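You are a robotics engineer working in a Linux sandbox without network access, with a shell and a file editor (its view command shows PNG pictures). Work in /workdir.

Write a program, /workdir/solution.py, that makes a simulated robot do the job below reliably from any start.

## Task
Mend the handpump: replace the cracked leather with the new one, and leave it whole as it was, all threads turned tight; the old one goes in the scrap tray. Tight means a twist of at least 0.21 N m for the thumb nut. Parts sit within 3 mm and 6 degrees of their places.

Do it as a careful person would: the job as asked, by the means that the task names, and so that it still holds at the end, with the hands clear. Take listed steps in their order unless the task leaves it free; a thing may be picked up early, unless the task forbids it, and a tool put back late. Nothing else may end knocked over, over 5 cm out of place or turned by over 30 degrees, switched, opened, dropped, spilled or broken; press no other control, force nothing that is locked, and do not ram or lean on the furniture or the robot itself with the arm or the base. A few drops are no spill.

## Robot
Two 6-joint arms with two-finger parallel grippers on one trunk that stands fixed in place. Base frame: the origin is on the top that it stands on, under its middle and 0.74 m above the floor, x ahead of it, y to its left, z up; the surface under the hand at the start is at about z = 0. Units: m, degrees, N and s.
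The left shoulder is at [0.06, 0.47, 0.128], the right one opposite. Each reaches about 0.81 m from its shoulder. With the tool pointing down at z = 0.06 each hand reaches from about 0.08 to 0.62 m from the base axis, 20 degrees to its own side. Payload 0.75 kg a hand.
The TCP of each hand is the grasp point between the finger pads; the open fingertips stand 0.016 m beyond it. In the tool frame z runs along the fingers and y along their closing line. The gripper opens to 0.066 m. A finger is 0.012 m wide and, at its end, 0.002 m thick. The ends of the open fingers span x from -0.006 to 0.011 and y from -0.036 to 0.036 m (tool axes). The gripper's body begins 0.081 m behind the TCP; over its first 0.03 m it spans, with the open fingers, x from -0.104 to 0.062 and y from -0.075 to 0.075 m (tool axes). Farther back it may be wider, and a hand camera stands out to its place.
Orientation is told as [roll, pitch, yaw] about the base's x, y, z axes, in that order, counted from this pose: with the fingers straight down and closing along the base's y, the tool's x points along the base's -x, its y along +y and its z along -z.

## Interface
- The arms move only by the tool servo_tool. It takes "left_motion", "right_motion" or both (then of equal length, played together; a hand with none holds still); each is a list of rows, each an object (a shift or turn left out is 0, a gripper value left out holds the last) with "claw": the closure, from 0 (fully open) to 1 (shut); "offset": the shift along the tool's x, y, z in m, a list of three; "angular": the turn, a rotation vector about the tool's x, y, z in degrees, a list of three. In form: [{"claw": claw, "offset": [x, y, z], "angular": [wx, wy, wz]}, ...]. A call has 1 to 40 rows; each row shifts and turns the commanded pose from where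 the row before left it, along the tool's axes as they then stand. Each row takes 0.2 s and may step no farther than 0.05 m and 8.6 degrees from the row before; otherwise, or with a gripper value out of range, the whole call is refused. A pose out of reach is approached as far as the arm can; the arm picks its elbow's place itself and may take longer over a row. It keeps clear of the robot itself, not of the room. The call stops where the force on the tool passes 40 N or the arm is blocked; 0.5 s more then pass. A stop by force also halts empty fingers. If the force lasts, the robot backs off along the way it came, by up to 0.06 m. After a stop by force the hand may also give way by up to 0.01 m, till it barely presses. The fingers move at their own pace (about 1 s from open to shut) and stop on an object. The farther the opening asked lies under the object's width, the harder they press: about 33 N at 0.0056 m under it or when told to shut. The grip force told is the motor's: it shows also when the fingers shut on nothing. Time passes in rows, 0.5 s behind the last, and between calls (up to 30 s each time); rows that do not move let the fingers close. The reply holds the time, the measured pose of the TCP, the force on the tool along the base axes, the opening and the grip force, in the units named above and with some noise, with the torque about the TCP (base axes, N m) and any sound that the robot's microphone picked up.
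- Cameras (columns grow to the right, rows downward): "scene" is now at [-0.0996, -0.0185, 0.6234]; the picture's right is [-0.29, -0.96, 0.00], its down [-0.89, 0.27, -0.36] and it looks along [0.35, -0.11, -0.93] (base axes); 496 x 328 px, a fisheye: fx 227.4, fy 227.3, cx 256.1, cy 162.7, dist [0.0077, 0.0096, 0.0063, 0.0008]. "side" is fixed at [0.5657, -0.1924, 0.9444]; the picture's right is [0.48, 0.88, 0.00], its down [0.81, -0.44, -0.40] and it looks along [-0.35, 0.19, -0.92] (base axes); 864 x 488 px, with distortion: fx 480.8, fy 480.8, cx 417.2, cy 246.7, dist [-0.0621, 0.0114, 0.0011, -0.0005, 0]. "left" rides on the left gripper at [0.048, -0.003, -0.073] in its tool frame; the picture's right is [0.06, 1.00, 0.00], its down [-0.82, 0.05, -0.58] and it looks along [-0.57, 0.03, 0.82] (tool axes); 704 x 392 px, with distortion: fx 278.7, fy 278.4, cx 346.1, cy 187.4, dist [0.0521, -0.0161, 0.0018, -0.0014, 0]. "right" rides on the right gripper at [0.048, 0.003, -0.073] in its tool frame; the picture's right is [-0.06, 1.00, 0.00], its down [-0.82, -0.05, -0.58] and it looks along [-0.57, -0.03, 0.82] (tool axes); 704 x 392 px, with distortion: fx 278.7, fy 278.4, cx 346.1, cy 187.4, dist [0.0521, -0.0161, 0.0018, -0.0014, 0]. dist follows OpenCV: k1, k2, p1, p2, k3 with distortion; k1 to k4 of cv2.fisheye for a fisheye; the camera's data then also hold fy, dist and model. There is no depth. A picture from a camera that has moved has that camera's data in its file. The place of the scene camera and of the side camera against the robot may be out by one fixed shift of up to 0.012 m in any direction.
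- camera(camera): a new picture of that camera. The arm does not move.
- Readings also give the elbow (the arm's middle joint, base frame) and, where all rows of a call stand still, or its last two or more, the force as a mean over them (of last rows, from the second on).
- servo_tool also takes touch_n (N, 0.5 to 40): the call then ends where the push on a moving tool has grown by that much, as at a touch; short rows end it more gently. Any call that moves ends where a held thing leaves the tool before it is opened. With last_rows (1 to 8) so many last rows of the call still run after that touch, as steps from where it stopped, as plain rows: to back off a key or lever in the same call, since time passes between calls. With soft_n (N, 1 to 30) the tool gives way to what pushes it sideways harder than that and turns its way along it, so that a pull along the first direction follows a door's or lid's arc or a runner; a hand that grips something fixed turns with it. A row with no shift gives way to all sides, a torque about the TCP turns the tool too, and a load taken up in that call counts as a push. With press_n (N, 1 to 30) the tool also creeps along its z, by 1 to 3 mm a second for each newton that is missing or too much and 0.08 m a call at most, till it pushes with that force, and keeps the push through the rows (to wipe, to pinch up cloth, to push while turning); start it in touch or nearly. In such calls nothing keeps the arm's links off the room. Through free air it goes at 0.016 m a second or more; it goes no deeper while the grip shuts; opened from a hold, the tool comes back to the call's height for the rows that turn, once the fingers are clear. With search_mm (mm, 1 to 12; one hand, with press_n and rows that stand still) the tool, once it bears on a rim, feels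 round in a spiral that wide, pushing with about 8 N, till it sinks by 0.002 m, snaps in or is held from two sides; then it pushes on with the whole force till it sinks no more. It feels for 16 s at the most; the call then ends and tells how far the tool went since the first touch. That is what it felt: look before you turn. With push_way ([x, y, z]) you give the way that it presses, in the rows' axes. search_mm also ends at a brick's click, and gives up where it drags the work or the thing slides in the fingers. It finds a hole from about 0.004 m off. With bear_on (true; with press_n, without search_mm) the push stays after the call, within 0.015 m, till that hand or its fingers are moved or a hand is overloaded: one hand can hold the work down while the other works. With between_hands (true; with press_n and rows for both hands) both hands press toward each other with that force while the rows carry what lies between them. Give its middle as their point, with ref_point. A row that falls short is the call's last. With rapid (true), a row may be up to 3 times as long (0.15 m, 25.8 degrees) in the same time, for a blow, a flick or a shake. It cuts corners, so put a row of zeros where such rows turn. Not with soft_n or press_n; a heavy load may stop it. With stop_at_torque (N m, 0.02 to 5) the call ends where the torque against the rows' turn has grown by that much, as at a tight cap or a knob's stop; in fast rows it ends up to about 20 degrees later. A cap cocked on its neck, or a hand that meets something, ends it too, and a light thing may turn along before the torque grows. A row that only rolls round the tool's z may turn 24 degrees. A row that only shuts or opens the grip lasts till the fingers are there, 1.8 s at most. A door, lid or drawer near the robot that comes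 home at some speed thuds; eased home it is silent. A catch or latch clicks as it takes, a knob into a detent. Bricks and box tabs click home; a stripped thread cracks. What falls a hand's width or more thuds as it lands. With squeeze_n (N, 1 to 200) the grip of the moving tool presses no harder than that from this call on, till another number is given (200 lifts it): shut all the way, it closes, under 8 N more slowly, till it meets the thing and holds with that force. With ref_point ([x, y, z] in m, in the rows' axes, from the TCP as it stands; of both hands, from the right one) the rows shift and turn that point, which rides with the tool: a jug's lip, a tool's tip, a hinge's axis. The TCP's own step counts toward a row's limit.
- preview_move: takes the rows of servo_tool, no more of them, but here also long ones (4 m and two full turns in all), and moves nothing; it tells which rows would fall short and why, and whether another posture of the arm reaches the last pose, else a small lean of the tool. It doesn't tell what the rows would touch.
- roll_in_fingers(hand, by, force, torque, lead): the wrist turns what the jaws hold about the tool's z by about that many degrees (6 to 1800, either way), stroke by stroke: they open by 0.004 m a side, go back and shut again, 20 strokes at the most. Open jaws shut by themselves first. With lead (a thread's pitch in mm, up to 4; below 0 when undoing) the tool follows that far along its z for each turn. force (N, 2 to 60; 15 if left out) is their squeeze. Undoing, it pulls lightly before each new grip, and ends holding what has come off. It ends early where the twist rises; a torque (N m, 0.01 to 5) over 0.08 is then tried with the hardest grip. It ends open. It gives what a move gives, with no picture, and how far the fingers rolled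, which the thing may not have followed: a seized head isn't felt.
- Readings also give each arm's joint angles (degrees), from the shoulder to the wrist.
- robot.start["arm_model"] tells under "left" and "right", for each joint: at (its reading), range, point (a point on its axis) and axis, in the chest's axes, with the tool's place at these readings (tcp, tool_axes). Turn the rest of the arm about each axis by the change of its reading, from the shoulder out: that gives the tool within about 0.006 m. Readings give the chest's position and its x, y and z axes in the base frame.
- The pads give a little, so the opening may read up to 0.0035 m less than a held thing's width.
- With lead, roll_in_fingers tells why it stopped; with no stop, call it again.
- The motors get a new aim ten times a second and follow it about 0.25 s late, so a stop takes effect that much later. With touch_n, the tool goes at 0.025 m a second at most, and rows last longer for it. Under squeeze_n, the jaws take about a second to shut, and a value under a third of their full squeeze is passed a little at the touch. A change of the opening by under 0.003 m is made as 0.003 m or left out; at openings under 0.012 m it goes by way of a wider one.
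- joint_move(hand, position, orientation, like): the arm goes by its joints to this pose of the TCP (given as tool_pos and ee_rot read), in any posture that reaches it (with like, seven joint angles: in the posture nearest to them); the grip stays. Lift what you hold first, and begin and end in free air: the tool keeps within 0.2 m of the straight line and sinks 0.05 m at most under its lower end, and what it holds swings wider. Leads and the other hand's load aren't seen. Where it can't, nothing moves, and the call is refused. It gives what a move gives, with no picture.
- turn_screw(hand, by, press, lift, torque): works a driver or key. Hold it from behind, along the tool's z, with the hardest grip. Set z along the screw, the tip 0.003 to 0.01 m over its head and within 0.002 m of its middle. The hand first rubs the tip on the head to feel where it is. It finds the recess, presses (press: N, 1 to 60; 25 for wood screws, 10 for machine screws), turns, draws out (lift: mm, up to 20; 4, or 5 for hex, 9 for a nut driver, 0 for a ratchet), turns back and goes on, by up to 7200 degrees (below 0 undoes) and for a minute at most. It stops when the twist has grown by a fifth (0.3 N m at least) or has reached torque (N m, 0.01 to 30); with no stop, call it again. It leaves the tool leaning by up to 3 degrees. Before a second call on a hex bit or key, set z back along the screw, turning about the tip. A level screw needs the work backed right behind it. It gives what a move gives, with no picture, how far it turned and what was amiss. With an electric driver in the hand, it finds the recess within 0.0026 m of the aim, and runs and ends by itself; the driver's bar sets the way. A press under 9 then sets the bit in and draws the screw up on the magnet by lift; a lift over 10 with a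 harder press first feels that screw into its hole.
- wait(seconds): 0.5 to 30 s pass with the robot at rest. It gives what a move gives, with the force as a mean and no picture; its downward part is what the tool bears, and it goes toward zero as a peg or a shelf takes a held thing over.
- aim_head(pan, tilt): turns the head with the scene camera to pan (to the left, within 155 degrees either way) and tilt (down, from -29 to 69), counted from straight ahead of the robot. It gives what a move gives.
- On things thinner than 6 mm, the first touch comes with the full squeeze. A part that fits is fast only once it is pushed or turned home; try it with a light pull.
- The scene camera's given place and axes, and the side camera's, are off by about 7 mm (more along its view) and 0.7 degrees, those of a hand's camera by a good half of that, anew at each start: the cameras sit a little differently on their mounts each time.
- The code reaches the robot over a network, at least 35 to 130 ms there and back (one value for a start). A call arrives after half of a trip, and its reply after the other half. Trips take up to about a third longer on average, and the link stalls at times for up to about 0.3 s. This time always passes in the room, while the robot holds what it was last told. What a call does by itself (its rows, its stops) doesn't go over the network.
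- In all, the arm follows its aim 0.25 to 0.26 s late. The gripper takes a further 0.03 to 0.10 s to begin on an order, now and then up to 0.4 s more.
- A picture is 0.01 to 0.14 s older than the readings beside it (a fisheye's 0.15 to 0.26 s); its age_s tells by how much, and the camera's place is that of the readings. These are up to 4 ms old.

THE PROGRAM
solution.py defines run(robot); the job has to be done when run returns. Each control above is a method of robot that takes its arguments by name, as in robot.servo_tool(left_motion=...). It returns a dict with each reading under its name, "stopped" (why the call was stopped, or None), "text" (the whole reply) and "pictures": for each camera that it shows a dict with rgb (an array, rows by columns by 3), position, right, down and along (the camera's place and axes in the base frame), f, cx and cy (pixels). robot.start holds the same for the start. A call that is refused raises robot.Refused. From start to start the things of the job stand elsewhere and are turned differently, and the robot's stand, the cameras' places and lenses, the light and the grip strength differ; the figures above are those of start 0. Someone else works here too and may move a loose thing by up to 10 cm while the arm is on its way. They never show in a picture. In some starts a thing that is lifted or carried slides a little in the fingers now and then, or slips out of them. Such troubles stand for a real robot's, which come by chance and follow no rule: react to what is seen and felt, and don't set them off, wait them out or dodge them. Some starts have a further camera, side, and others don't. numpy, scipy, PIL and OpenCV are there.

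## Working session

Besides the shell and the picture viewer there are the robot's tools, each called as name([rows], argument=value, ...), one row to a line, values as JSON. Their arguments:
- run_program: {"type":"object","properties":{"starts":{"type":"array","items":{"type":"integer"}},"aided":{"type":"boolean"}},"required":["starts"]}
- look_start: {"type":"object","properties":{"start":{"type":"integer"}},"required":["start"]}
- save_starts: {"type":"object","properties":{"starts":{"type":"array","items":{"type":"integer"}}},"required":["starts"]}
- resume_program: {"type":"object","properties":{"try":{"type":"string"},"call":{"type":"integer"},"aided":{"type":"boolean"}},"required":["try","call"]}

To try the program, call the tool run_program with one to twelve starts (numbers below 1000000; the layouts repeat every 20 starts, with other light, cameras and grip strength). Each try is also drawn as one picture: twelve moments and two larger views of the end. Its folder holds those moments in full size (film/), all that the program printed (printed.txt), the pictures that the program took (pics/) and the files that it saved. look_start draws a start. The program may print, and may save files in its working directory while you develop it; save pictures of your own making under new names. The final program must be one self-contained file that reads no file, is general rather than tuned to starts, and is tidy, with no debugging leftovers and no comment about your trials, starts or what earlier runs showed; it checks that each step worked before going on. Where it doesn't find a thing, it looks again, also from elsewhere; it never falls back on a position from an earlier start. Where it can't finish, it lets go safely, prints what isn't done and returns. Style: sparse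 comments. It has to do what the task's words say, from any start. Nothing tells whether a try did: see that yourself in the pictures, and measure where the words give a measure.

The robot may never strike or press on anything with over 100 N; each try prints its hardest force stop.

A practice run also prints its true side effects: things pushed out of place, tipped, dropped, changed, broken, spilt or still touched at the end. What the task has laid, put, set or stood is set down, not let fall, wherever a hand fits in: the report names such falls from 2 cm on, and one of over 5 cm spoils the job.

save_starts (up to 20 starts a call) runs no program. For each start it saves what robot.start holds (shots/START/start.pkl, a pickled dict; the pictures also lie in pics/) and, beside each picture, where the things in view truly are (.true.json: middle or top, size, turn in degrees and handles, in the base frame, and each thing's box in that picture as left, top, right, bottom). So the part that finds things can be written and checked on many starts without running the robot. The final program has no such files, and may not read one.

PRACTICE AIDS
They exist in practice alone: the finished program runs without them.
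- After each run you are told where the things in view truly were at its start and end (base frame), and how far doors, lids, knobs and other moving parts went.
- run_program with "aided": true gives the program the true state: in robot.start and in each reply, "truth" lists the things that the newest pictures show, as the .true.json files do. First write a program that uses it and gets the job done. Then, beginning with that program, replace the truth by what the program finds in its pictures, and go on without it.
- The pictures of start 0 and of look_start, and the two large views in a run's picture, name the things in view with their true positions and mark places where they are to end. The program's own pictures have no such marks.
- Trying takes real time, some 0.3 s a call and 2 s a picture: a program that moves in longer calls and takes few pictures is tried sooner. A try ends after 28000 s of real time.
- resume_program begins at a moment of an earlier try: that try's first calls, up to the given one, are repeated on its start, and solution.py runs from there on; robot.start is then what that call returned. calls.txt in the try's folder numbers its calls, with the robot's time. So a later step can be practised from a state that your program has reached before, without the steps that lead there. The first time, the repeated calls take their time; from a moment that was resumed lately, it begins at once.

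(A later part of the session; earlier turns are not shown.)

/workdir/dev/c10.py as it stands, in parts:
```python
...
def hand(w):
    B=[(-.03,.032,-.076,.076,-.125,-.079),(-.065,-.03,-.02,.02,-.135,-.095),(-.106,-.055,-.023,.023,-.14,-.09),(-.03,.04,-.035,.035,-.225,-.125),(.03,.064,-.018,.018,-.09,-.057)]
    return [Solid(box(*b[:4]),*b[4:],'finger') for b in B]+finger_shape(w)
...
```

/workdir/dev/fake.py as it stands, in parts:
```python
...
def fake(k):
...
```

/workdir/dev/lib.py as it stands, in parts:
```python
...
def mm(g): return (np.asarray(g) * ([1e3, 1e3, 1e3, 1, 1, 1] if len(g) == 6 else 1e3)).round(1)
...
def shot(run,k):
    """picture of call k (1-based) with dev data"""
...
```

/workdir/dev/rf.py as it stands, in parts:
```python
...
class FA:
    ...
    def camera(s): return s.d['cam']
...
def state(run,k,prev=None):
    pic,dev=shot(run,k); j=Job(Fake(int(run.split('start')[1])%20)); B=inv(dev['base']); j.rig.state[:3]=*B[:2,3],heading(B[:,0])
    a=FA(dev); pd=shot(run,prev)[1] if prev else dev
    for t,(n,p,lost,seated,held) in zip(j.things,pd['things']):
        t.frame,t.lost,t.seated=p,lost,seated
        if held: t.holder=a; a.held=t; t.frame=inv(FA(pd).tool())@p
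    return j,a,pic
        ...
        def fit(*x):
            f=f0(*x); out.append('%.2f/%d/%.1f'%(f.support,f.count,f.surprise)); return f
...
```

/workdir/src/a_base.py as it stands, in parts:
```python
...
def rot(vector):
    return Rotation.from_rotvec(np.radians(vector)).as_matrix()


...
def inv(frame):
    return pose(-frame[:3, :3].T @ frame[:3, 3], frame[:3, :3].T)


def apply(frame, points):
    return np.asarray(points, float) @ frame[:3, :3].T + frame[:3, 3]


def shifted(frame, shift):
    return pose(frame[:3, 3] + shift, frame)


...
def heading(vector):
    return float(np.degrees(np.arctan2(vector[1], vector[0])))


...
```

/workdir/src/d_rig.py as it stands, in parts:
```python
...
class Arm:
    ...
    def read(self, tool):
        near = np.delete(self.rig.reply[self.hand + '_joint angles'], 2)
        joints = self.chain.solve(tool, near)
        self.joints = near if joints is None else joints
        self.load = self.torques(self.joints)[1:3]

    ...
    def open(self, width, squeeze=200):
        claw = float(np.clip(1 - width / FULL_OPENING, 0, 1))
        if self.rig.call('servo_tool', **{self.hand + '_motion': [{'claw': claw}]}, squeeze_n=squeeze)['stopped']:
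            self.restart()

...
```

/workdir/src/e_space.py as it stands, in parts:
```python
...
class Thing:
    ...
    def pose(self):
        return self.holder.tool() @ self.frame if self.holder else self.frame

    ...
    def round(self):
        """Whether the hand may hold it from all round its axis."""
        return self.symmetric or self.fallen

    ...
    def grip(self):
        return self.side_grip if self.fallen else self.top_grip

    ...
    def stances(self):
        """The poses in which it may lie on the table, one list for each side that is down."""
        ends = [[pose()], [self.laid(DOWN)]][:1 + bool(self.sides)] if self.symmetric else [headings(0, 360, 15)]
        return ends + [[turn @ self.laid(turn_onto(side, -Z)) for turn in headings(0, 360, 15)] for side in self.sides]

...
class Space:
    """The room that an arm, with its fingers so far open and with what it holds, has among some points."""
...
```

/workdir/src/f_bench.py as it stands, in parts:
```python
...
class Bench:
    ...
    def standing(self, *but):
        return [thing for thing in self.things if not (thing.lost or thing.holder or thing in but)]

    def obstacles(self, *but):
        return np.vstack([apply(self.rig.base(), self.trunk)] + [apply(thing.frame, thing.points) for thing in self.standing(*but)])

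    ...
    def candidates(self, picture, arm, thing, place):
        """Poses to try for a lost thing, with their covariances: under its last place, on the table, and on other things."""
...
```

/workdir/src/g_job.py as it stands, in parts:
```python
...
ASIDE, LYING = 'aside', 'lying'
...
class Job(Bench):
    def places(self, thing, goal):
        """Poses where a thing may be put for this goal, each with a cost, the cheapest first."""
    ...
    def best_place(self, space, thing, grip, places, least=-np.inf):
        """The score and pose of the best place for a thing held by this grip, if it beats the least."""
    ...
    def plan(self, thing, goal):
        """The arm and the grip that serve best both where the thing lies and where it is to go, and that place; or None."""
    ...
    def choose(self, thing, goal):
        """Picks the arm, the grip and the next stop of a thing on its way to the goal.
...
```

View /workdir/tmp/a.png

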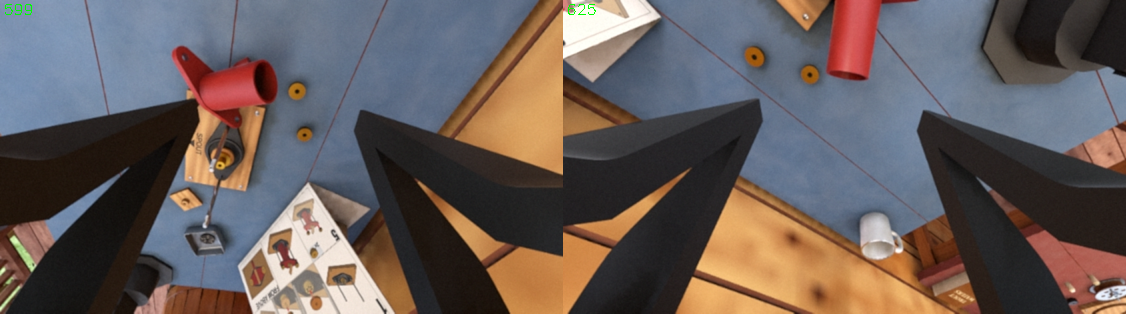

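```bash
cd /workdir && cat dev/fake.py dev/t9.py; cat > tmp/q15.py <<'E'
__name__='x'
exec(open('/workdir/dev/rf.py').read())
run='039_start227'
j=fake(7); pic,dev=shot(run,599); j2,a,_=state(run,599); j.rig.state[:3]=j2.rig.state[:3]
for t,u in zip(j.things,j2.things): t.frame,t.lost,t.seated=u.frame,u.lost,u.seated
b=j2.barrel; b.lost=True
fits=[j2.fit(pic,a.camera(),a,b,*g) for g in j2.candidates(pic,a,b,np.array([.05,.18,.05]))]; f=max(fits,key=lambda f:f.merit*f.count)
th=j.barrel; th.frame,th.lost,th.seated=f.frame,False,False; print(mm(f.frame[:3,3]),f.frame[:3,:3].round(2)); pickle.dump([(t.frame,t.lost,t.seated) for t in j.things]+[j.rig.state],open('/workdir/tmp/b227.pkl','wb'))
bp=j.best_place
def spy(space,thing,grip,places,least=-np.inf):
    r=bp(space,thing,grip,places,least); print(space.arm.hand,'lean %.0f'%np.degrees(np.arccos(-grip[2,2])),'place',r[1] is not None); return r
j.best_place=spy
for stop in (ASIDE,LYING): print(stop,j.plan(th,stop) is not None)
E
python3 tmp/q15.py
```

```text
exec(open('/workdir/dev/lib.py').read())
TR={}
for s in range(20):
    T={}
    for f in glob.glob(f'/workdir/shots/{s}/pics/*.true.json'):
        for t in json.load(open(f))['things']: T[t['name']]=t
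    TR[s]=T
class Fake:
    Refused=ValueError
    def __init__(s,k): s.start=pickle.load(open(f'/workdir/shots/{k}/start.pkl','rb'))
class OV:
    grid=np.array([[[9,9,0.]]])
    def layer(s,*a): return np.zeros((1,1))
def fake(k):
    j=Job(Fake(k)); T=TR[k]
    j.rig.state[:2]=T['pump plunger']['centre'][:2]; B=j.rig.base()
    for th,n,y0 in ((j.tray,'scrap tray',0),(j.pegs,'peg board',0),(j.leaflet,'handpump leaflet',90)):
        if n not in T: print('missing',n); T[n]=dict(centre=[.13,-.13] if 'tray' in n else T['new leather']['centre'],yaw=0)
        th.frame=B@pose((*T[n]['centre'][:2],0),spin('z',T[n]['yaw']+y0)); th.lost=False
    j.leather.frame=j.pegs.frame@pose(.02*Z); j.leather.lost=False; j.overview=OV()
    for a in j.arms: a.joints=a.home.copy(); a.seat=pose((.048,0,-.073),np.array([[0,1,0],[-.82,0,-.57],[-.57,0,.82]]).T)
    return j
# t9.py THING STANCE N SEED: offline righting of a fallen thing at random places
exec(open('/workdir/dev/fake.py').read())
name,stance,N,seed=sys.argv[1],int(sys.argv[2]),int(sys.argv[3]),int(sys.argv[4]); rng=np.random.default_rng(seed)
ok=0
for i in range(N):
    k=int(rng.integers(20)); j=fake(k); t=j.weight if name=='w' else j.nuts[0]
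    if name=='w':
        for o in (j.barrel,*j.nuts): o.lost=True
    t.seated=False; pts=j.obstacles(t)
    while True:
        p=np.r_[rng.normal(size=2)*.08+[0,.064*(name!='w')],0]; S=t.stances()[stance]; f=shifted(S[rng.integers(len(S))],p)
        if -.07<p[0]<.05 and abs(p[1])<.1: f=shifted(f,.0172*Z)
        P=apply(f,t.points); d=cKDTree(pts[pts[:,2]>f[2,3]*0+P[:,2].min()+.001]).query(P)[0].min()
        inside=any(((apply(inv(o.frame),P)@s.normals.T-s.offsets).max(1)<-.0005).any() for o in j.standing(t) for s in o.solids)
        if d>.003 and not inside: break
    t.frame=f; out='%2d %s h%4.0f d%3.0f'%(k,mm(p[:2]).round(),heading(f[:,2]),1e3*d); t0=time.time()
    try:
        for _ in range(4):
            if not t.fallen: ok+=1; break
            arm,grip=j.choose(t,ASIDE); sp=Space(arm,j.obstacles(t),t.grip.opening); tool=t.frame@grip
            s1,place=j.best_place(sp,t,grip,j.places(t,t.bound_for)); a=np.degrees(np.arccos(place[2,2]))
            out+=' | %s lean %.0f tilt %.0f askew %.0f -> %.0f (%.0f) s%.0f'%(arm.hand[0],np.degrees(np.arccos(-grip[2,2])),tilt(tool),np.degrees(abs(tool[2,1])),a,tilt(place@grip),s1)
            t.frame=place
    except Trouble as e: out+=' FAIL'
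    print(out,'%.0fs'%(time.time()-t0),flush=True)
print(ok,'of',N)
[ 48.8 181.2  93.7] [[-0.23 -0.63 -0.74]
 [-0.46  0.74 -0.49]
 [ 0.86  0.23 -0.46]]
left lean 120 place False
left lean 120 place False
aside False
left lean 120 place False
left lean 120 place False
lying False
```

```bash
cd /workdir && cat > dev/t13.py <<'E'
# t13.py N SEED: offline righting of a fallen barrel
exec(open('/workdir/dev/fake.py').read())
N,seed=int(sys.argv[1]),int(sys.argv[2]); rng=np.random.default_rng(seed); ok=0
for i in range(N):
    k=int(rng.integers(20)); j=fake(k); t=j.barrel
    for o in j.nuts:
        o.seated=False; _,_,o.frame=j.plan(o,ASIDE)
    home=j.plan(t,ASIDE)[2][:3,3]; t.seated=False; pts=j.obstacles(t)
    while True:
        p=np.r_[rng.normal(size=2)*.06+home[:2]*rng.uniform(.3,1.1),0]; side=int(rng.integers(1,7)); S=t.stances()[side]; f=shifted(S[rng.integers(len(S))],p)
        f=pose(f[:3,3],rot(rng.normal(size=3)*6*(i%2))@f[:3,:3]); f=shifted(f,-apply(f,t.points)[:,2].min()*Z)
        P=apply(f,t.points); d=cKDTree(pts).query(P)[0].min()
        inside=any(((apply(inv(o.frame),P)@s.normals.T-s.offsets).max(1)<-.0005).any() for o in j.standing(t) for s in o.solids)
        if d>.003 and not inside: break
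    t.frame=f; out='%2d s%d %s h%4.0f d%3.0f'%(k,side,mm(p[:2]).round(),heading(f[:,2]),1e3*d); t0=time.time()
    try:
        for _ in range(4):
            if not t.fallen: ok+=1; break
            arm,grip=j.choose(t,ASIDE); sp=Space(arm,j.obstacles(t),t.grip.opening); tool=t.frame@grip
            s1,place=j.best_place(sp,t,grip,j.places(t,t.bound_for)); a=np.degrees(np.arccos(place[2,2]))
            out+=' | %s%.0f ->%.0f'%(arm.hand[0],np.degrees(np.arccos(-grip[2,2])),a)
            t.frame=place
        else: out+=' LOOP'
    except Trouble as e: out+=' FAIL'
    print(out,'%.0fs'%(time.time()-t0),flush=True)
print(ok,'of',N)
E
(timeout 560 python3 dev/t13.py 14 1 > tmp/b1.txt 2>&1 & timeout 560 python3 dev/t13.py 14 2 > tmp/b2.txt 2>&1; wait); cat tmp/b1.txt tmp/b2.txt | grep -v missing
```

```text
 9 s4 [288. 295.] h-156 d148 FAIL 0s
/workdir/dev/t13.py:20: RuntimeWarning: invalid value encountered in arccos
  s1,place=j.best_place(sp,t,grip,j.places(t,t.bound_for)); a=np.degrees(np.arccos(place[2,2]))
 6 s6 [ 62. 243.] h-169 d 58 | l85 ->nan 12s
 2 s2 [232.  66.] h-106 d 32 | l85 ->0 15s
10 s3 [196. 164.] h  76 d 92 | l85 ->0 9s
17 s3 [172. 301.] h -54 d 94 | l85 ->0 11s
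11 s2 [140. 216.] h  39 d 44 | l85 ->0 5s
13 s3 [ 72. 323.] h-159 d144 | l85 ->0 28s
16 s2 [171. 192.] h 162 d 23 | l85 ->0 19s
15 s2 [167. 262.] h -31 d 32 | l85 ->0 2s
 0 s4 [ 31. 222.] h  -5 d 49 | l85 ->0 14s
 1 s6 [150. 246.] h -76 d 35 | l85 ->0 11s
 2 s5 [128. 293.] h-104 d 88 | l85 ->0 8s
 2 s1 [ 32. 179.] h 106 d 33 | l85 ->0 11s
 6 s3 [ 52. 184.] h-168 d 18 | l85 ->71 | l85 ->0 28s
13 of 14
16 s4 [141. 192.] h-141 d  7 | l85 ->0 22s
 3 s3 [134. 287.] h   8 d 61 | l85 ->0 10s
13 s6 [ 82. 210.] h  89 d 16 | l85 ->0 17s
 9 s3 [240. 227.] h 170 d 61 FAIL 0s
15 s4 [160. 319.] h -81 d 75 | l85 ->0 4s
12 s5 [ 73. 219.] h -30 d 36 | l85 ->0 9s
 7 s2 [168. 223.] h-166 d 25 | l85 ->0 14s
 2 s4 [238. 274.] h-150 d108 | l85 ->0 3s
15 s2 [125. 342.] h 134 d 62 | l85 ->0 5s
18 s1 [ 14. 215.] h -61 d 48 | l85 ->0 5s
11 s5 [230. 203.] h 151 d 40 | l85 ->88 | l85 ->0 16s
 8 s3 [116. 215.] h  63 d  3 | l85 ->0 12s
 0 s3 [-17. 306.] h  81 d110 | l85 ->0 19s
 7 s2 [112. 258.] h 105 d 38 | l85 ->0 13s
13 of 14
```

```bash
cd /workdir; ls; ls src dev; wc -l src/*; cat dev/mk.sh; cat tmp/q15.py
```

```text
__pycache__
dev
pics
runs
shots
solution.py
src
src_bak3
src_bak4
src_bak5
src_bak6
src_bak7
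start0
tmp
dev:
a_old.py
b1.py
b2.py
ba0.py
c1.py
c10.py
c11.py
c12.py
c13.py
c14.py
c15.py
c16.py
c2.py
c3.py
c4.py
c5.py
c6.py
c7.py
c8.py
c9.py
calib.py
common.py
dbg.py
draw.py
drop.py
e1.py
e10.py
e2.py
e3.py
e4.py
e5.py
e6.py
e7.py
e8.py
e9.py
ed.py
ev.sh
fake.py
h1.py
h2.py
h3.py
kin.py
lib.py
mk.sh
mont.py
nh.py
p.py
pics.py
plot.py
replay.py
res.py
rf.py
sum.py
swing.py
t1.py
t10.py
t11.py
t12.py
t13.py
t2.py
t3.py
t4.py
t5.py
t6.py
t7.py
t8.py
t9.py
tip.py
tr.sh
tw.py
upset.py
vis0.py
x0.py
x1.py

src:
a_base.py
b_vis.py
b_world.py
b_xfind.py
c_kin.py
d_rig.py
e_space.py
f_bench.py
g_job.py
  102 src/a_base.py
  280 src/b_vis.py
  131 src/b_world.py
  128 src/b_xfind.py
   62 src/c_kin.py
  319 src/d_rig.py
  181 src/e_space.py
  297 src/f_bench.py
  470 src/g_job.py
 1970 total
#!/bin/bash
cd /workdir; cat src/[a-z]_*.py "$@" > solution.py; python3 -m py_compile solution.py
__name__='x'
exec(open('/workdir/dev/rf.py').read())
run='039_start227'
j=fake(7); pic,dev=shot(run,599); j2,a,_=state(run,599); j.rig.state[:3]=j2.rig.state[:3]
for t,u in zip(j.things,j2.things): t.frame,t.lost,t.seated=u.frame,u.lost,u.seated
b=j2.barrel; b.lost=True
fits=[j2.fit(pic,a.camera(),a,b,*g) for g in j2.candidates(pic,a,b,np.array([.05,.18,.05]))]; f=max(fits,key=lambda f:f.merit*f.count)
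th=j.barrel; th.frame,th.lost,th.seated=f.frame,False,False; print(mm(f.frame[:3,3]),f.frame[:3,:3].round(2)); pickle.dump([(t.frame,t.lost,t.seated) for t in j.things]+[j.rig.state],open('/workdir/tmp/b227.pkl','wb'))
bp=j.best_place
def spy(space,thing,grip,places,least=-np.inf):
    r=bp(space,thing,grip,places,least); print(space.arm.hand,'lean %.0f'%np.degrees(np.arccos(-grip[2,2])),'place',r[1] is not None); return r
j.best_place=spy
for stop in (ASIDE,LYING): print(stop,j.plan(th,stop) is not None)
```

```bash
cd /workdir; cat src/g_job.py
```

```text
# ---------------------------------------------------------------- the job

ASIDE, LYING = 'aside', 'lying'
SNUG, TIGHT = 0.24, 0.31


class Job(Bench):
    def places(self, thing, goal):
        """Poses where a thing may be put for this goal, each with a cost, the cheapest first."""
        if goal is self.tray:
            return [(0, pose(self.tray.frame[:3, 3] + TRAY_FLOOR * Z))]
        if goal is not ASIDE and goal is not LYING:
            return [(0, goal)]
        base, view = self.rig.base(), self.overview
        spots = apply(base, [(x, y, 0) for x in np.arange(0.1, 0.52, 0.02) for y in np.arange(-0.4, 0.54, 0.02)])
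        bare = cKDTree(view.grid[view.layer(TABLE, 0) < 0.3]).query(spots)[0] > thing.radius + 0.04
        points = self.obstacles(thing)
        low, high = (cKDTree(points[points[:, 2] > height, :2]).query(spots[:, :2])[0] - thing.radius for height in (-1, 0.1))
        cramped = np.maximum(0.06 - low, 0) + np.maximum(0.11 - high, 0)
        if goal is LYING:
            poses = [(cost, pose(turn=spin('z', angle)) @ thing.laid(turn)) for cost, turn in thing.recoveries() for angle in (-120, 120)]
        else:
            poses = [(0.01 * abs(angle), pose(turn=spin('z', angle))) for angle in ([0] if thing.round else range(-180, 180, 30))]
        options = []
        for k in np.flatnonzero(bare & (low > 0.03) & (high > 0.06) & (spots[:, 0] < WALL_X - thing.radius - 0.08))[::3 if goal is LYING else 1]:
            inward = (apply(base, self.nearest_arm(spots[k]).chain.shoulder) - spots[k])[:2]
            cost = 20 * norm(spots[k]) + 20 * abs(norm(inward) - 0.38) + 150 * cramped[k]
            spot = pose(spots[k], spin('z', heading(inward) if goal is LYING else 0))
            options += [(cost + more, spot @ frame) for more, frame in poses]
        return sorted(options, key=lambda option: option[0])

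    def hover(self, thing, place, points):
        """How far over a place a thing is well clear of what sticks up there."""
        under = points[np.linalg.norm(points[:, :2] - place[:2, 3], axis=1) < min(thing.radius, 0.028), 2]
        return max(under.max(initial=0) - place[2, 3] + 0.013, 0.035)

    def grips(self, thing):
        """The tool's poses in the thing's frame that may hold it, each with a cost."""
        grip = thing.grip
        leans = sorted({*grip.leans, *(-lean for lean in grip.leans)})
        rolls, sides = ((0,), (0,)) if thing.round else (range(-20, 21, 10), (0, 180))
        for lean, roll, side in itertools.product(leans, rolls, sides):
            turn = spin('z', side) @ rot(roll * X) @ spin('y', lean) @ DOWN
            yield 0.2 * np.hypot(lean, 1.3 * roll), pose(grip.height * Z, turn) @ pose(-np.array(grip.pad))

    def grasp(self, thing, grip):
        """The tool's pose for a grip, with the fingertips kept off what the thing lies on."""
        tool = thing.frame @ grip
        if thing.seated or (thing is self.leather and self.on_peg):
            return tool
        return shifted(tool, max(thing.foot + 0.0008 - Hull(finger_shape(thing.grip.opening)).lowest(tool), 0) * Z)

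    def way_in(self, thing, tool, rise):
        """From how far and from where the hand comes to a thing: from above, but along the fingers to a fallen one."""
        return (0.045 + thing.grip.width / 2, -tool[:3, 2]) if thing.fallen else (rise, Z)

    def best_place(self, space, thing, grip, places, least=-np.inf):
        """The score and pose of the best place for a thing held by this grip, if it beats the least."""
        best = least, None
        for cost, place in places:
            if BEST - cost <= best[0] + 0.5:
                break
            rise = self.hover(thing, place, space.points)
            for turn in thing.spins() if thing.symmetric or tilt(place) < 5 else [pose()]:
                tool = place @ turn @ grip
                if tilt(place) > 5 and (abs(tool[2, 1]) > 0.14 or tool[2, 2] > -0.5):
                    continue
                score = space.rate(tool, rise) - cost
                if thing.fallen and score > best[0]:
                    score = min(score, space.rate(tool, *self.way_in(thing, tool, rise)) - cost)
                if score > best[0]:
                    best = score, place @ turn
                if best[0] > BEST - cost - 0.5:
                    break
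        return best

    def plan(self, thing, goal):
        """The arm and the grip that serve best both where the thing lies and where it is to go, and that place; or None."""
        points, places, options = self.obstacles(thing), self.places(thing, goal), []
        rise, start = self.hover(thing, thing.frame, points), thing.frame
        if thing.round and tilt(start) > 8:
            level_line = unit(np.cross(Z, start[:3, 2]))
            start = start @ pose(turn=spin('z', heading(start[:3, :3].T @ level_line) - 90))
        for arm in self.arms:
            space = Space(arm, points, thing.grip.opening)
            for cost, grip in self.grips(thing):
                rated = []
                for turn in thing.spins():
                    tool = start @ turn @ grip
                    if tool[2, 2] > -0.61:
                        continue
                    grasp, askew = self.grasp(thing, inv(thing.frame) @ tool), abs(tool[2, 1]) * thing.round
                    if askew < 0.1 or (thing.symmetric and grasp[2, 3] - tool[2, 3] < 0.003):
                        rated.append((space.rate(grasp, *self.way_in(thing, tool, rise)) - 15 * askew, tool))
                if rated:
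                    score, tool = max(rated, key=lambda option: option[0])
                    options.append((score - cost, space, inv(thing.frame) @ tool))
        best = -np.inf, None
        for score, space, grip in sorted(options, key=lambda option: -option[0]):
            if score + BEST <= best[0] + 0.5 or score == -np.inf:
                break
            end, place = self.best_place(space, thing, grip, places, best[0] - score)
            if place is not None:
                best = score + end, (space.arm, grip, place)
        return best[1]

    def choose(self, thing, goal):
        """Picks the arm, the grip and the next stop of a thing on its way to the goal.

        A fallen thing is first stood up or turned round. What no grip brings all the way is first set down within reach.
        """
        for stop in (goal, ASIDE) if not thing.fallen else (LYING,) if thing.symmetric else (ASIDE, LYING):
            found = self.plan(thing, stop)
            if found:
                thing.bound_for = stop
                return found[:2]
        thing.lost, thing.mistakes = not thing.seated, thing.mistakes + 1
        raise Trouble(f'no hand can bring the {thing.name} there')

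    def see(self, arm, thing):
        """Makes sure of a thing by sight. The cracked leather is too dark for that against the iron and the fingers."""
        faint = thing is self.cracked and (thing.seated or thing.holder)
        if not (self.look(arm, thing) or faint or self.look(arm, thing)):
            thing.lost = not thing.holder
            thing.mistakes += thing.lost
            raise Trouble(f'the {thing.name} is not seen where it should be')

    def take(self, thing, arm, grip):
        rise, planned = self.hover(thing, thing.frame, self.obstacles(thing)), thing.frame
        far, way = self.way_in(thing, thing.frame @ grip, rise)
        arm.open(thing.grip.opening)
        self.travel(arm, arm.joints_for(shifted(self.grasp(thing, grip), far * way)))
        for distance in (far, 0.016, 0.003):
            arm.settle(shifted(self.grasp(thing, grip), distance * way), *((3, 4, 2) if distance == far else (1, 2, 1.2)))
            self.see(arm, thing)
            if norm(gap(thing.frame, planned)[:3]) > 0.012:
                raise Trouble(f'the {thing.name} has moved')
        arm.settle(self.grasp(thing, grip), 0.8, 1.0, 1.0)
        arm.open(0, thing.grip.squeeze)
        if not -0.005 < arm.opening - thing.grip.width < 0.003:
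            arm.open(thing.grip.opening)
            raise Trouble(f'the grip on the {thing.name} failed')
        start = thing.frame
        arm.hold(thing)
        self.on_peg &= thing is not self.leather
        while thing.pose[2, 3] < start[2, 3] + rise - 0.004:
            if arm.push(shifted(arm.tool(), (start[2, 3] + rise - thing.pose[2, 3]) * Z), 0.005, 16) > 0.004:
                arm.push(start @ inv(thing.frame))
                self.release(arm, rise)
                raise Trouble(f'the {thing.name} does not come off')
            self.see(arm, thing)

    def release(self, arm, rise):
        arm.relax()
        opening, (far, way) = arm.held.grip.opening, self.way_in(arm.held, arm.tool(), rise)
        thing = arm.let_go()
        self.found(thing, thing.frame if thing.fallen else pose((*thing.frame[:2, 3], thing.foot), upright(thing.frame)))
        arm.open(opening)
        arm.rise(0.018, way)
        thing.lost = not (self.look(arm, thing) or self.look(arm, thing))
        arm.rise(far - 0.018, way)

    def over(self, thing, place, height):
        """The tool's pose that holds a thing so high over its place."""
        if thing.round and tilt(place) < 5:
            place = pose(place[:3, 3], upright(thing.pose))
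        return shifted(place, height * Z) @ inv(thing.frame)

    def thread(self, arm, thing, place, entry):
        """Lines the held thing up just over the pin or studs and dips it onto them, anew if it drifts off."""
        point = apply(thing.frame, FLANGE_HEIGHT * Z * (thing is self.barrel))

        def depth():
            return place[2, 3] + entry - thing.pose[2, 3]

        def off_by(limit):
            aligned = arm.raised(self.over(thing, place, entry), np.clip(-depth(), 0, 0.006))
            miss = gap(aligned @ pose(point), arm.tool() @ pose(point))
            return depth() < 0.001 and norm(miss[:2]) + (0.0007 * abs(miss[5]) - 0.0005) * (not thing.round) > limit

        arm.settle(self.over(thing, place, entry + 0.007), 1, 2, point=point)
        self.see(arm, thing)
        for attempt in range(9):
            arm.settle(arm.raised(self.over(thing, place, entry), 0.003), 0.45, 1.5, 0.7, point)
            self.see(arm, thing)
            if attempt > 4 or not off_by(0.0006 + 0.0001 * attempt):
                limit = 0.0016 if attempt < 8 else np.inf
                arm.dip(lambda: depth() > 0.003 or off_by(limit))
                if not off_by(limit):
                    break
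        if depth() < 0.002:
            arm.feel_in()

    def put(self, arm, thing, goal, entry=0.0):
        """Sets the held thing down. From `entry` over its place on, it has to slide over a pin or the studs."""
        space = Space(arm, self.obstacles(), thing.grip.opening, margin=0.3)
        _, place = self.best_place(space, thing, inv(thing.frame), self.places(thing, goal))
        if place is None:
            raise Trouble(f'the {arm.hand} hand cannot bring the {thing.name} there')
        rise = self.hover(thing, place, space.points)
        if goal is self.tray:
            self.travel(arm, arm.joints_for(arm.raised(place @ inv(thing.frame), 0.09)))
            self.see(arm, goal)
            place = pose(self.places(thing, goal)[0][1][:3, 3], place)
        self.travel(arm, arm.joints_for(shifted(place, rise * Z) @ inv(thing.frame)))
        check, planned = self.see if entry else self.look, thing.frame
        check(arm, thing)
        if tilt(inv(planned) @ thing.frame) > 6:
            raise Trouble(f'the {thing.name} has turned in the fingers')
        arm.settle(self.over(thing, place, rise if entry else 0.012 + 0.004 * thing.misses), 2)
        check(arm, thing)
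        if entry:
            self.thread(arm, thing, place, entry)
        beyond, slack = (0.004, 0.003) if entry else (0.008, 0.008 + 0.002 * thing.misses)
        short = arm.push(self.over(thing, place, -beyond)) - beyond
        if thing is self.barrel and entry and short > slack:
            arm.feel_in()
            short = arm.push(self.over(thing, place, -beyond)) - beyond
        if short > slack:
            arm.move(self.over(thing, place, rise), 0.005, free=False)
            raise Trouble(f'the {thing.name} does not go down into its place')
        if thing is self.barrel and (entry or self.stroke):
            standing, home = thing.pose, shifted(arm.tool(), -(self.stroke + 0.005) * Z)
            self.set_stroke(arm.push(home, 0.003 if self.stroke else 0.0015, 22) - 0.005)
            thing.frame = inv(arm.tool()) @ standing
        if entry:
            thing.frame = inv(arm.tool()) @ pose(place[:3, 3], thing.pose)
        self.release(arm, rise)
        if goal is self.tray:
            goal.lost = thing.lost = True

    def arrived(self, thing, goal):
        if thing.holder or thing.lost:
            return False
        if goal is ASIDE:
            return thing.foot < 0.008
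        if goal is self.tray:
            return (np.abs(apply(inv(goal.frame), thing.frame[:3, 3])) < [0.04, 0.03, 0.015]).all()
        return thing.seated and thing.frame[2, 3] < goal[2, 3] + 0.0025

    def carry(self, thing, goal, entry=0.0):
        """Brings a thing to its goal from wherever it is. After two misses it is set down and taken anew."""
        for _ in range(5):
            for item in (goal, thing):
                if isinstance(item, Thing) and item.lost:
                    self.seek(item)
            if self.arrived(thing, goal):
                thing.misses = 0
                return
            if not thing.holder:
                self.take(thing, *self.choose(thing, goal))
            elif thing.misses % 3 == 2 and thing.bound_for is goal:
                thing.bound_for = ASIDE
            try:
                self.put(thing.holder, thing, thing.bound_for, entry * (thing.bound_for is goal))
            except Trouble:
                thing.misses += 1
                raise
        raise Trouble(f'the {thing.name} does not stay in its place')

    def astride(self, arm, nut, height, twist):
        """The lean and the joint readings of the most upright pose that reaches over a nut's stud."""
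        point = np.r_[nut.frame[:2, 3], nut.frame[2, 3] + nut.grip.height + height]
        outward = unit((point - arm.frames(arm.joints)[0][:3, 3]) * [1, 1, 0])
        for lean in range(30):
            joints = arm.joints_for(pose(point, rot(lean * np.cross(outward, Z)) @ DOWN) @ pose(-np.array(nut.grip.pad)))
            if joints is not None and arm.chain.room(np.r_[joints[:5], 0]) > 11:
                return lean, np.r_[joints[:5], twist]
        return np.inf, None

    def centre(self, arm, nut, height, *margins):
        joints = self.astride(arm, nut, height, arm.joints[5])[1]
        if joints is None:
            raise Trouble(f'the {arm.hand} arm does not reach the {nut.name}')
        arm.settle(arm.frames(joints)[6], *margins)

    def straddle(self, nut):
        """Brings the hand that reaches it best over a nut on its stud. Tells the arm, and how far its wrist may turn either way."""
        arm = min(self.arms, key=lambda arm: (self.astride(arm, nut, 0, 0)[0], arm is not self.nearest_arm(nut.frame[:3, 3])))
        arm.open(nut.grip.opening)
        self.travel(arm, self.astride(arm, nut, 0.036, np.clip(arm.joints[5], -110, 110))[1])
        self.see(arm, nut)
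        self.centre(arm, nut, 0.012, 1.5, 2, 1.5)
        self.centre(arm, nut, 0, 1.5, 2, 1.5)
        return arm, 165 if arm.joints[4] < 92 else 122

    def wind_back(self, arm, nut, angle):
        """Opens the fingers round a nut and turns the wrist back. Tells how high the nut stands over the flange."""
        arm.open(nut.grip.opening)
        self.centre(arm, nut, 0, 2.5, 2, 2)
        if arm.twist(angle, stop_at_torque=0.3):
            arm.relax()
            raise Trouble(f'the {arm.hand} hand met something at the {nut.name}')
        self.centre(arm, nut, 0, 1.2)
        self.see(arm, nut)
        self.centre(arm, nut, 0, 0.7)
        return nut.frame[2, 3] - FLANGE_TOP

    def clasp(self, arm, nut):
        """Shuts the fingers on a nut, and again if that draws the hand off its height."""
        for _ in range(4):
            arm.open(0)
            if abs(apply(arm.tool(), nut.grip.pad)[2] - nut.frame[2, 3] - nut.grip.height) < 0.003:
                return
            arm.open(nut.grip.opening)
            self.centre(arm, nut, 0, 0.7)
        raise Trouble(f'the grip on the {nut.name} failed')

    def turn(self, arm, nut, angle, pace, **options):
        """Turns the gripped nut until the wrist stands at an angle. Tells what stopped it, if anything."""
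        stop = arm.twist(angle, pace, **options)
        if stop:
            arm.relax()
        if arm.opening < 0.8 * nut.grip.width or norm((apply(arm.tool(), nut.grip.pad) - nut.frame[:3, 3])[:2]) > 0.005:
            arm.open(FULL_OPENING)
            raise Trouble(f'the fingers lost the {nut.name}')
        return stop

    def leave(self, arm, nut):
        arm.open(nut.grip.opening)
        self.centre(arm, nut, 0.01, 2.5, 3, 2)
        arm.twist(np.clip(arm.aim[5] * arm.chain.sense, -110, 110))
        self.centre(arm, nut, 0.03, 3, 4, 2)

    def stroke_back(self, arm, nut, end):
        """Turns a nut back by one stroke, or until it binds. Tells whether it came up with the hand and was lowered again."""
        self.clasp(arm, nut)
        start, height = arm.tool()[2, 3], nut.frame[2, 3] - FLANGE_TOP
        arm.relax()
        for angle, pace in ((end - 30, 10), (0, 20), (-end, 20)):
            self.turn(arm, nut, angle, pace)
            if height > THREAD - 0.003 and arm.tool()[2, 3] > start + 0.003:
                arm.push(pose((*arm.tool()[:2, 3], start + 0.001), arm.tool()), force=6)
                arm.relax()
                return True
            if height > 0.003 and abs(arm.torque) > 0.15:
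                break
        return False

    def undo(self, nut):
        """Turns a nut back until it rises no more or proves to be free."""
        (arm, end), heights = self.straddle(nut), [-1.0, -1.0]
        while heights[-1] < THREAD - 0.002 or heights[-1] - heights[-2] > 0.35 * PITCH * end / 180:
            if len(heights) > 20:
                raise Trouble(f'the {nut.name} does not come undone')
            heights.append(self.wind_back(arm, nut, end))
            if self.stroke_back(arm, nut, end):
                break
        self.leave(arm, nut)

    def run_down(self, nut):
        """Starts a nut on its thread and turns it down to just over the flange, which one nut alone would tip."""
        arm, end = self.straddle(nut)
        for _ in range(20):
            height = self.wind_back(arm, nut, -end)
            left = (height - 0.0008) / PITCH * 360
            if left > 30:
                self.clasp(arm, nut)
                if height > THREAD - 0.0015:
                    arm.push(shifted(arm.tool(), -0.001 * Z), 0.001, 5)
                stop = self.turn(arm, nut, min(left - end, end), 20 if height > 0.003 else 10, stop_at_torque=0.15)
            if left < 2 * end or (stop and height < 0.003):
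                return self.leave(arm, nut)
        raise Trouble(f'the {nut.name} does not go down its thread')

    def tighten(self, nut, ease=0):
        """Turns a nut on in small steps until it is tight, then back by `ease`. Tells how far it had to go."""
        arm, end = self.straddle(nut)
        for stroke in range(6):
            if abs(self.wind_back(arm, nut, -end)) > 0.003:
                raise Trouble(f'the {nut.name} does not sit on the flange as it should')
            self.clasp(arm, nut)
            angle, twist, snug = -end, 0.0, 0
            while angle < end:
                angle += 2 if twist > 0.1 or angle < 6 - end else 7
                self.turn(arm, nut, angle, 4, rest=3)
                twist = (twist + arm.torque) / 2
                snug = snug + 1 if twist > SNUG else 0
                if twist > (SNUG if ease else TIGHT) or snug > 6:
                    arm.twist(angle - 1.5)
                    if ease:
                        self.wind_back(arm, nut, ease)
                        self.clasp(arm, nut)
                        self.turn(arm, nut, 0, 10)
                    self.leave(arm, nut)
                    return angle + end + 2 * end * stroke
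        raise Trouble(f'the {nut.name} does not get tight')

    def tighten_evenly(self):
        """Tightens the nuts in turn until one is found to be tight already.

        The first nut tips the barrel against the other, so it is eased again to let the barrel sit flat.
        """
        self.tighten(self.nuts[1], 75)
        for visit, nut in enumerate(self.nuts * 3):
            if self.tighten(nut) < 25 and visit > 1:
                return
        raise Trouble('the thumb nuts do not stay tight')

    def remove(self, nut):
        if nut.lost:
            self.seek(nut)
        if nut.seated:
            self.undo(nut)
        self.carry(nut, ASIDE)

    def restore(self, nut):
        self.carry(nut, shifted(self.seats[nut], THREAD * Z), STUD_TOP - FLANGE_TOP - THREAD)
        self.run_down(nut)

    def restore_barrel(self):
        self.carry(self.barrel, self.seats[self.barrel], STUD_TOP - BARREL_FOOT - FLANGE_HEIGHT)
        self.sight_barrel()

    def back_off(self):
        for arm in self.arms:
            if Space(arm, self.obstacles(), arm.opening, arm.held).clearance(arm.joints) < 0.012:
                arm.rise(0.03)

    def persist(self, step, *arguments):
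        for _ in range(9):
            try:
                return step(*arguments)
            except Trouble as trouble:
                print('Trying again:', trouble)
            with contextlib.suppress(Trouble):
                self.back_off()
        return step(*arguments)

    def steps(self):
        seats = self.seats
        return [('find the new leather', self.seek, self.leather),
                ('find the scrap tray', self.seek, self.tray),
                *((f'take off the {nut.name}', self.remove, nut) for nut in self.nuts),
                ('lift off the barrel', self.carry, self.barrel, ASIDE),
                ('take off the weight', self.carry, self.weight, ASIDE),
                ('lay the cracked leather in the tray', self.carry, self.cracked, self.tray),
                ('fit the new leather', self.carry, self.leather, seats[self.leather], PIN_TOP - SEAT_TOP),
                ('put the weight back', self.carry, self.weight, seats[self.weight], PIN_TOP - SEAT_TOP - LEATHER_HEIGHT),
                ('put the barrel back', self.restore_barrel),
                *((f'screw on the {nut.name}', self.restore, nut) for nut in self.nuts),
                ('tighten the thumb nuts', self.tighten_evenly)]

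    def give_up(self):
        """Sets down what a hand holds and takes the hands away, as far as that can be done."""
        for arm in self.arms:
            with contextlib.suppress(Trouble):
                self.back_off()
                if arm.held:
                    self.persist(lambda: arm.held and self.put(arm, arm.held, ASIDE))
            with contextlib.suppress(Trouble):
                self.park(arm)


def run(robot):
    job = Job(robot)
    steps = job.steps()
    try:
        job.survey()
        while steps:
            job.persist(*steps[0][1:])
            steps.pop(0)
        for arm in job.arms:
            job.persist(job.park, arm)
        print('The pump is mended.')
    except Trouble as trouble:
        print(f'Stopped: {trouble}. Not done:', '; '.join(step[0] for step in steps) or 'take the hands away')
        job.give_up()
```

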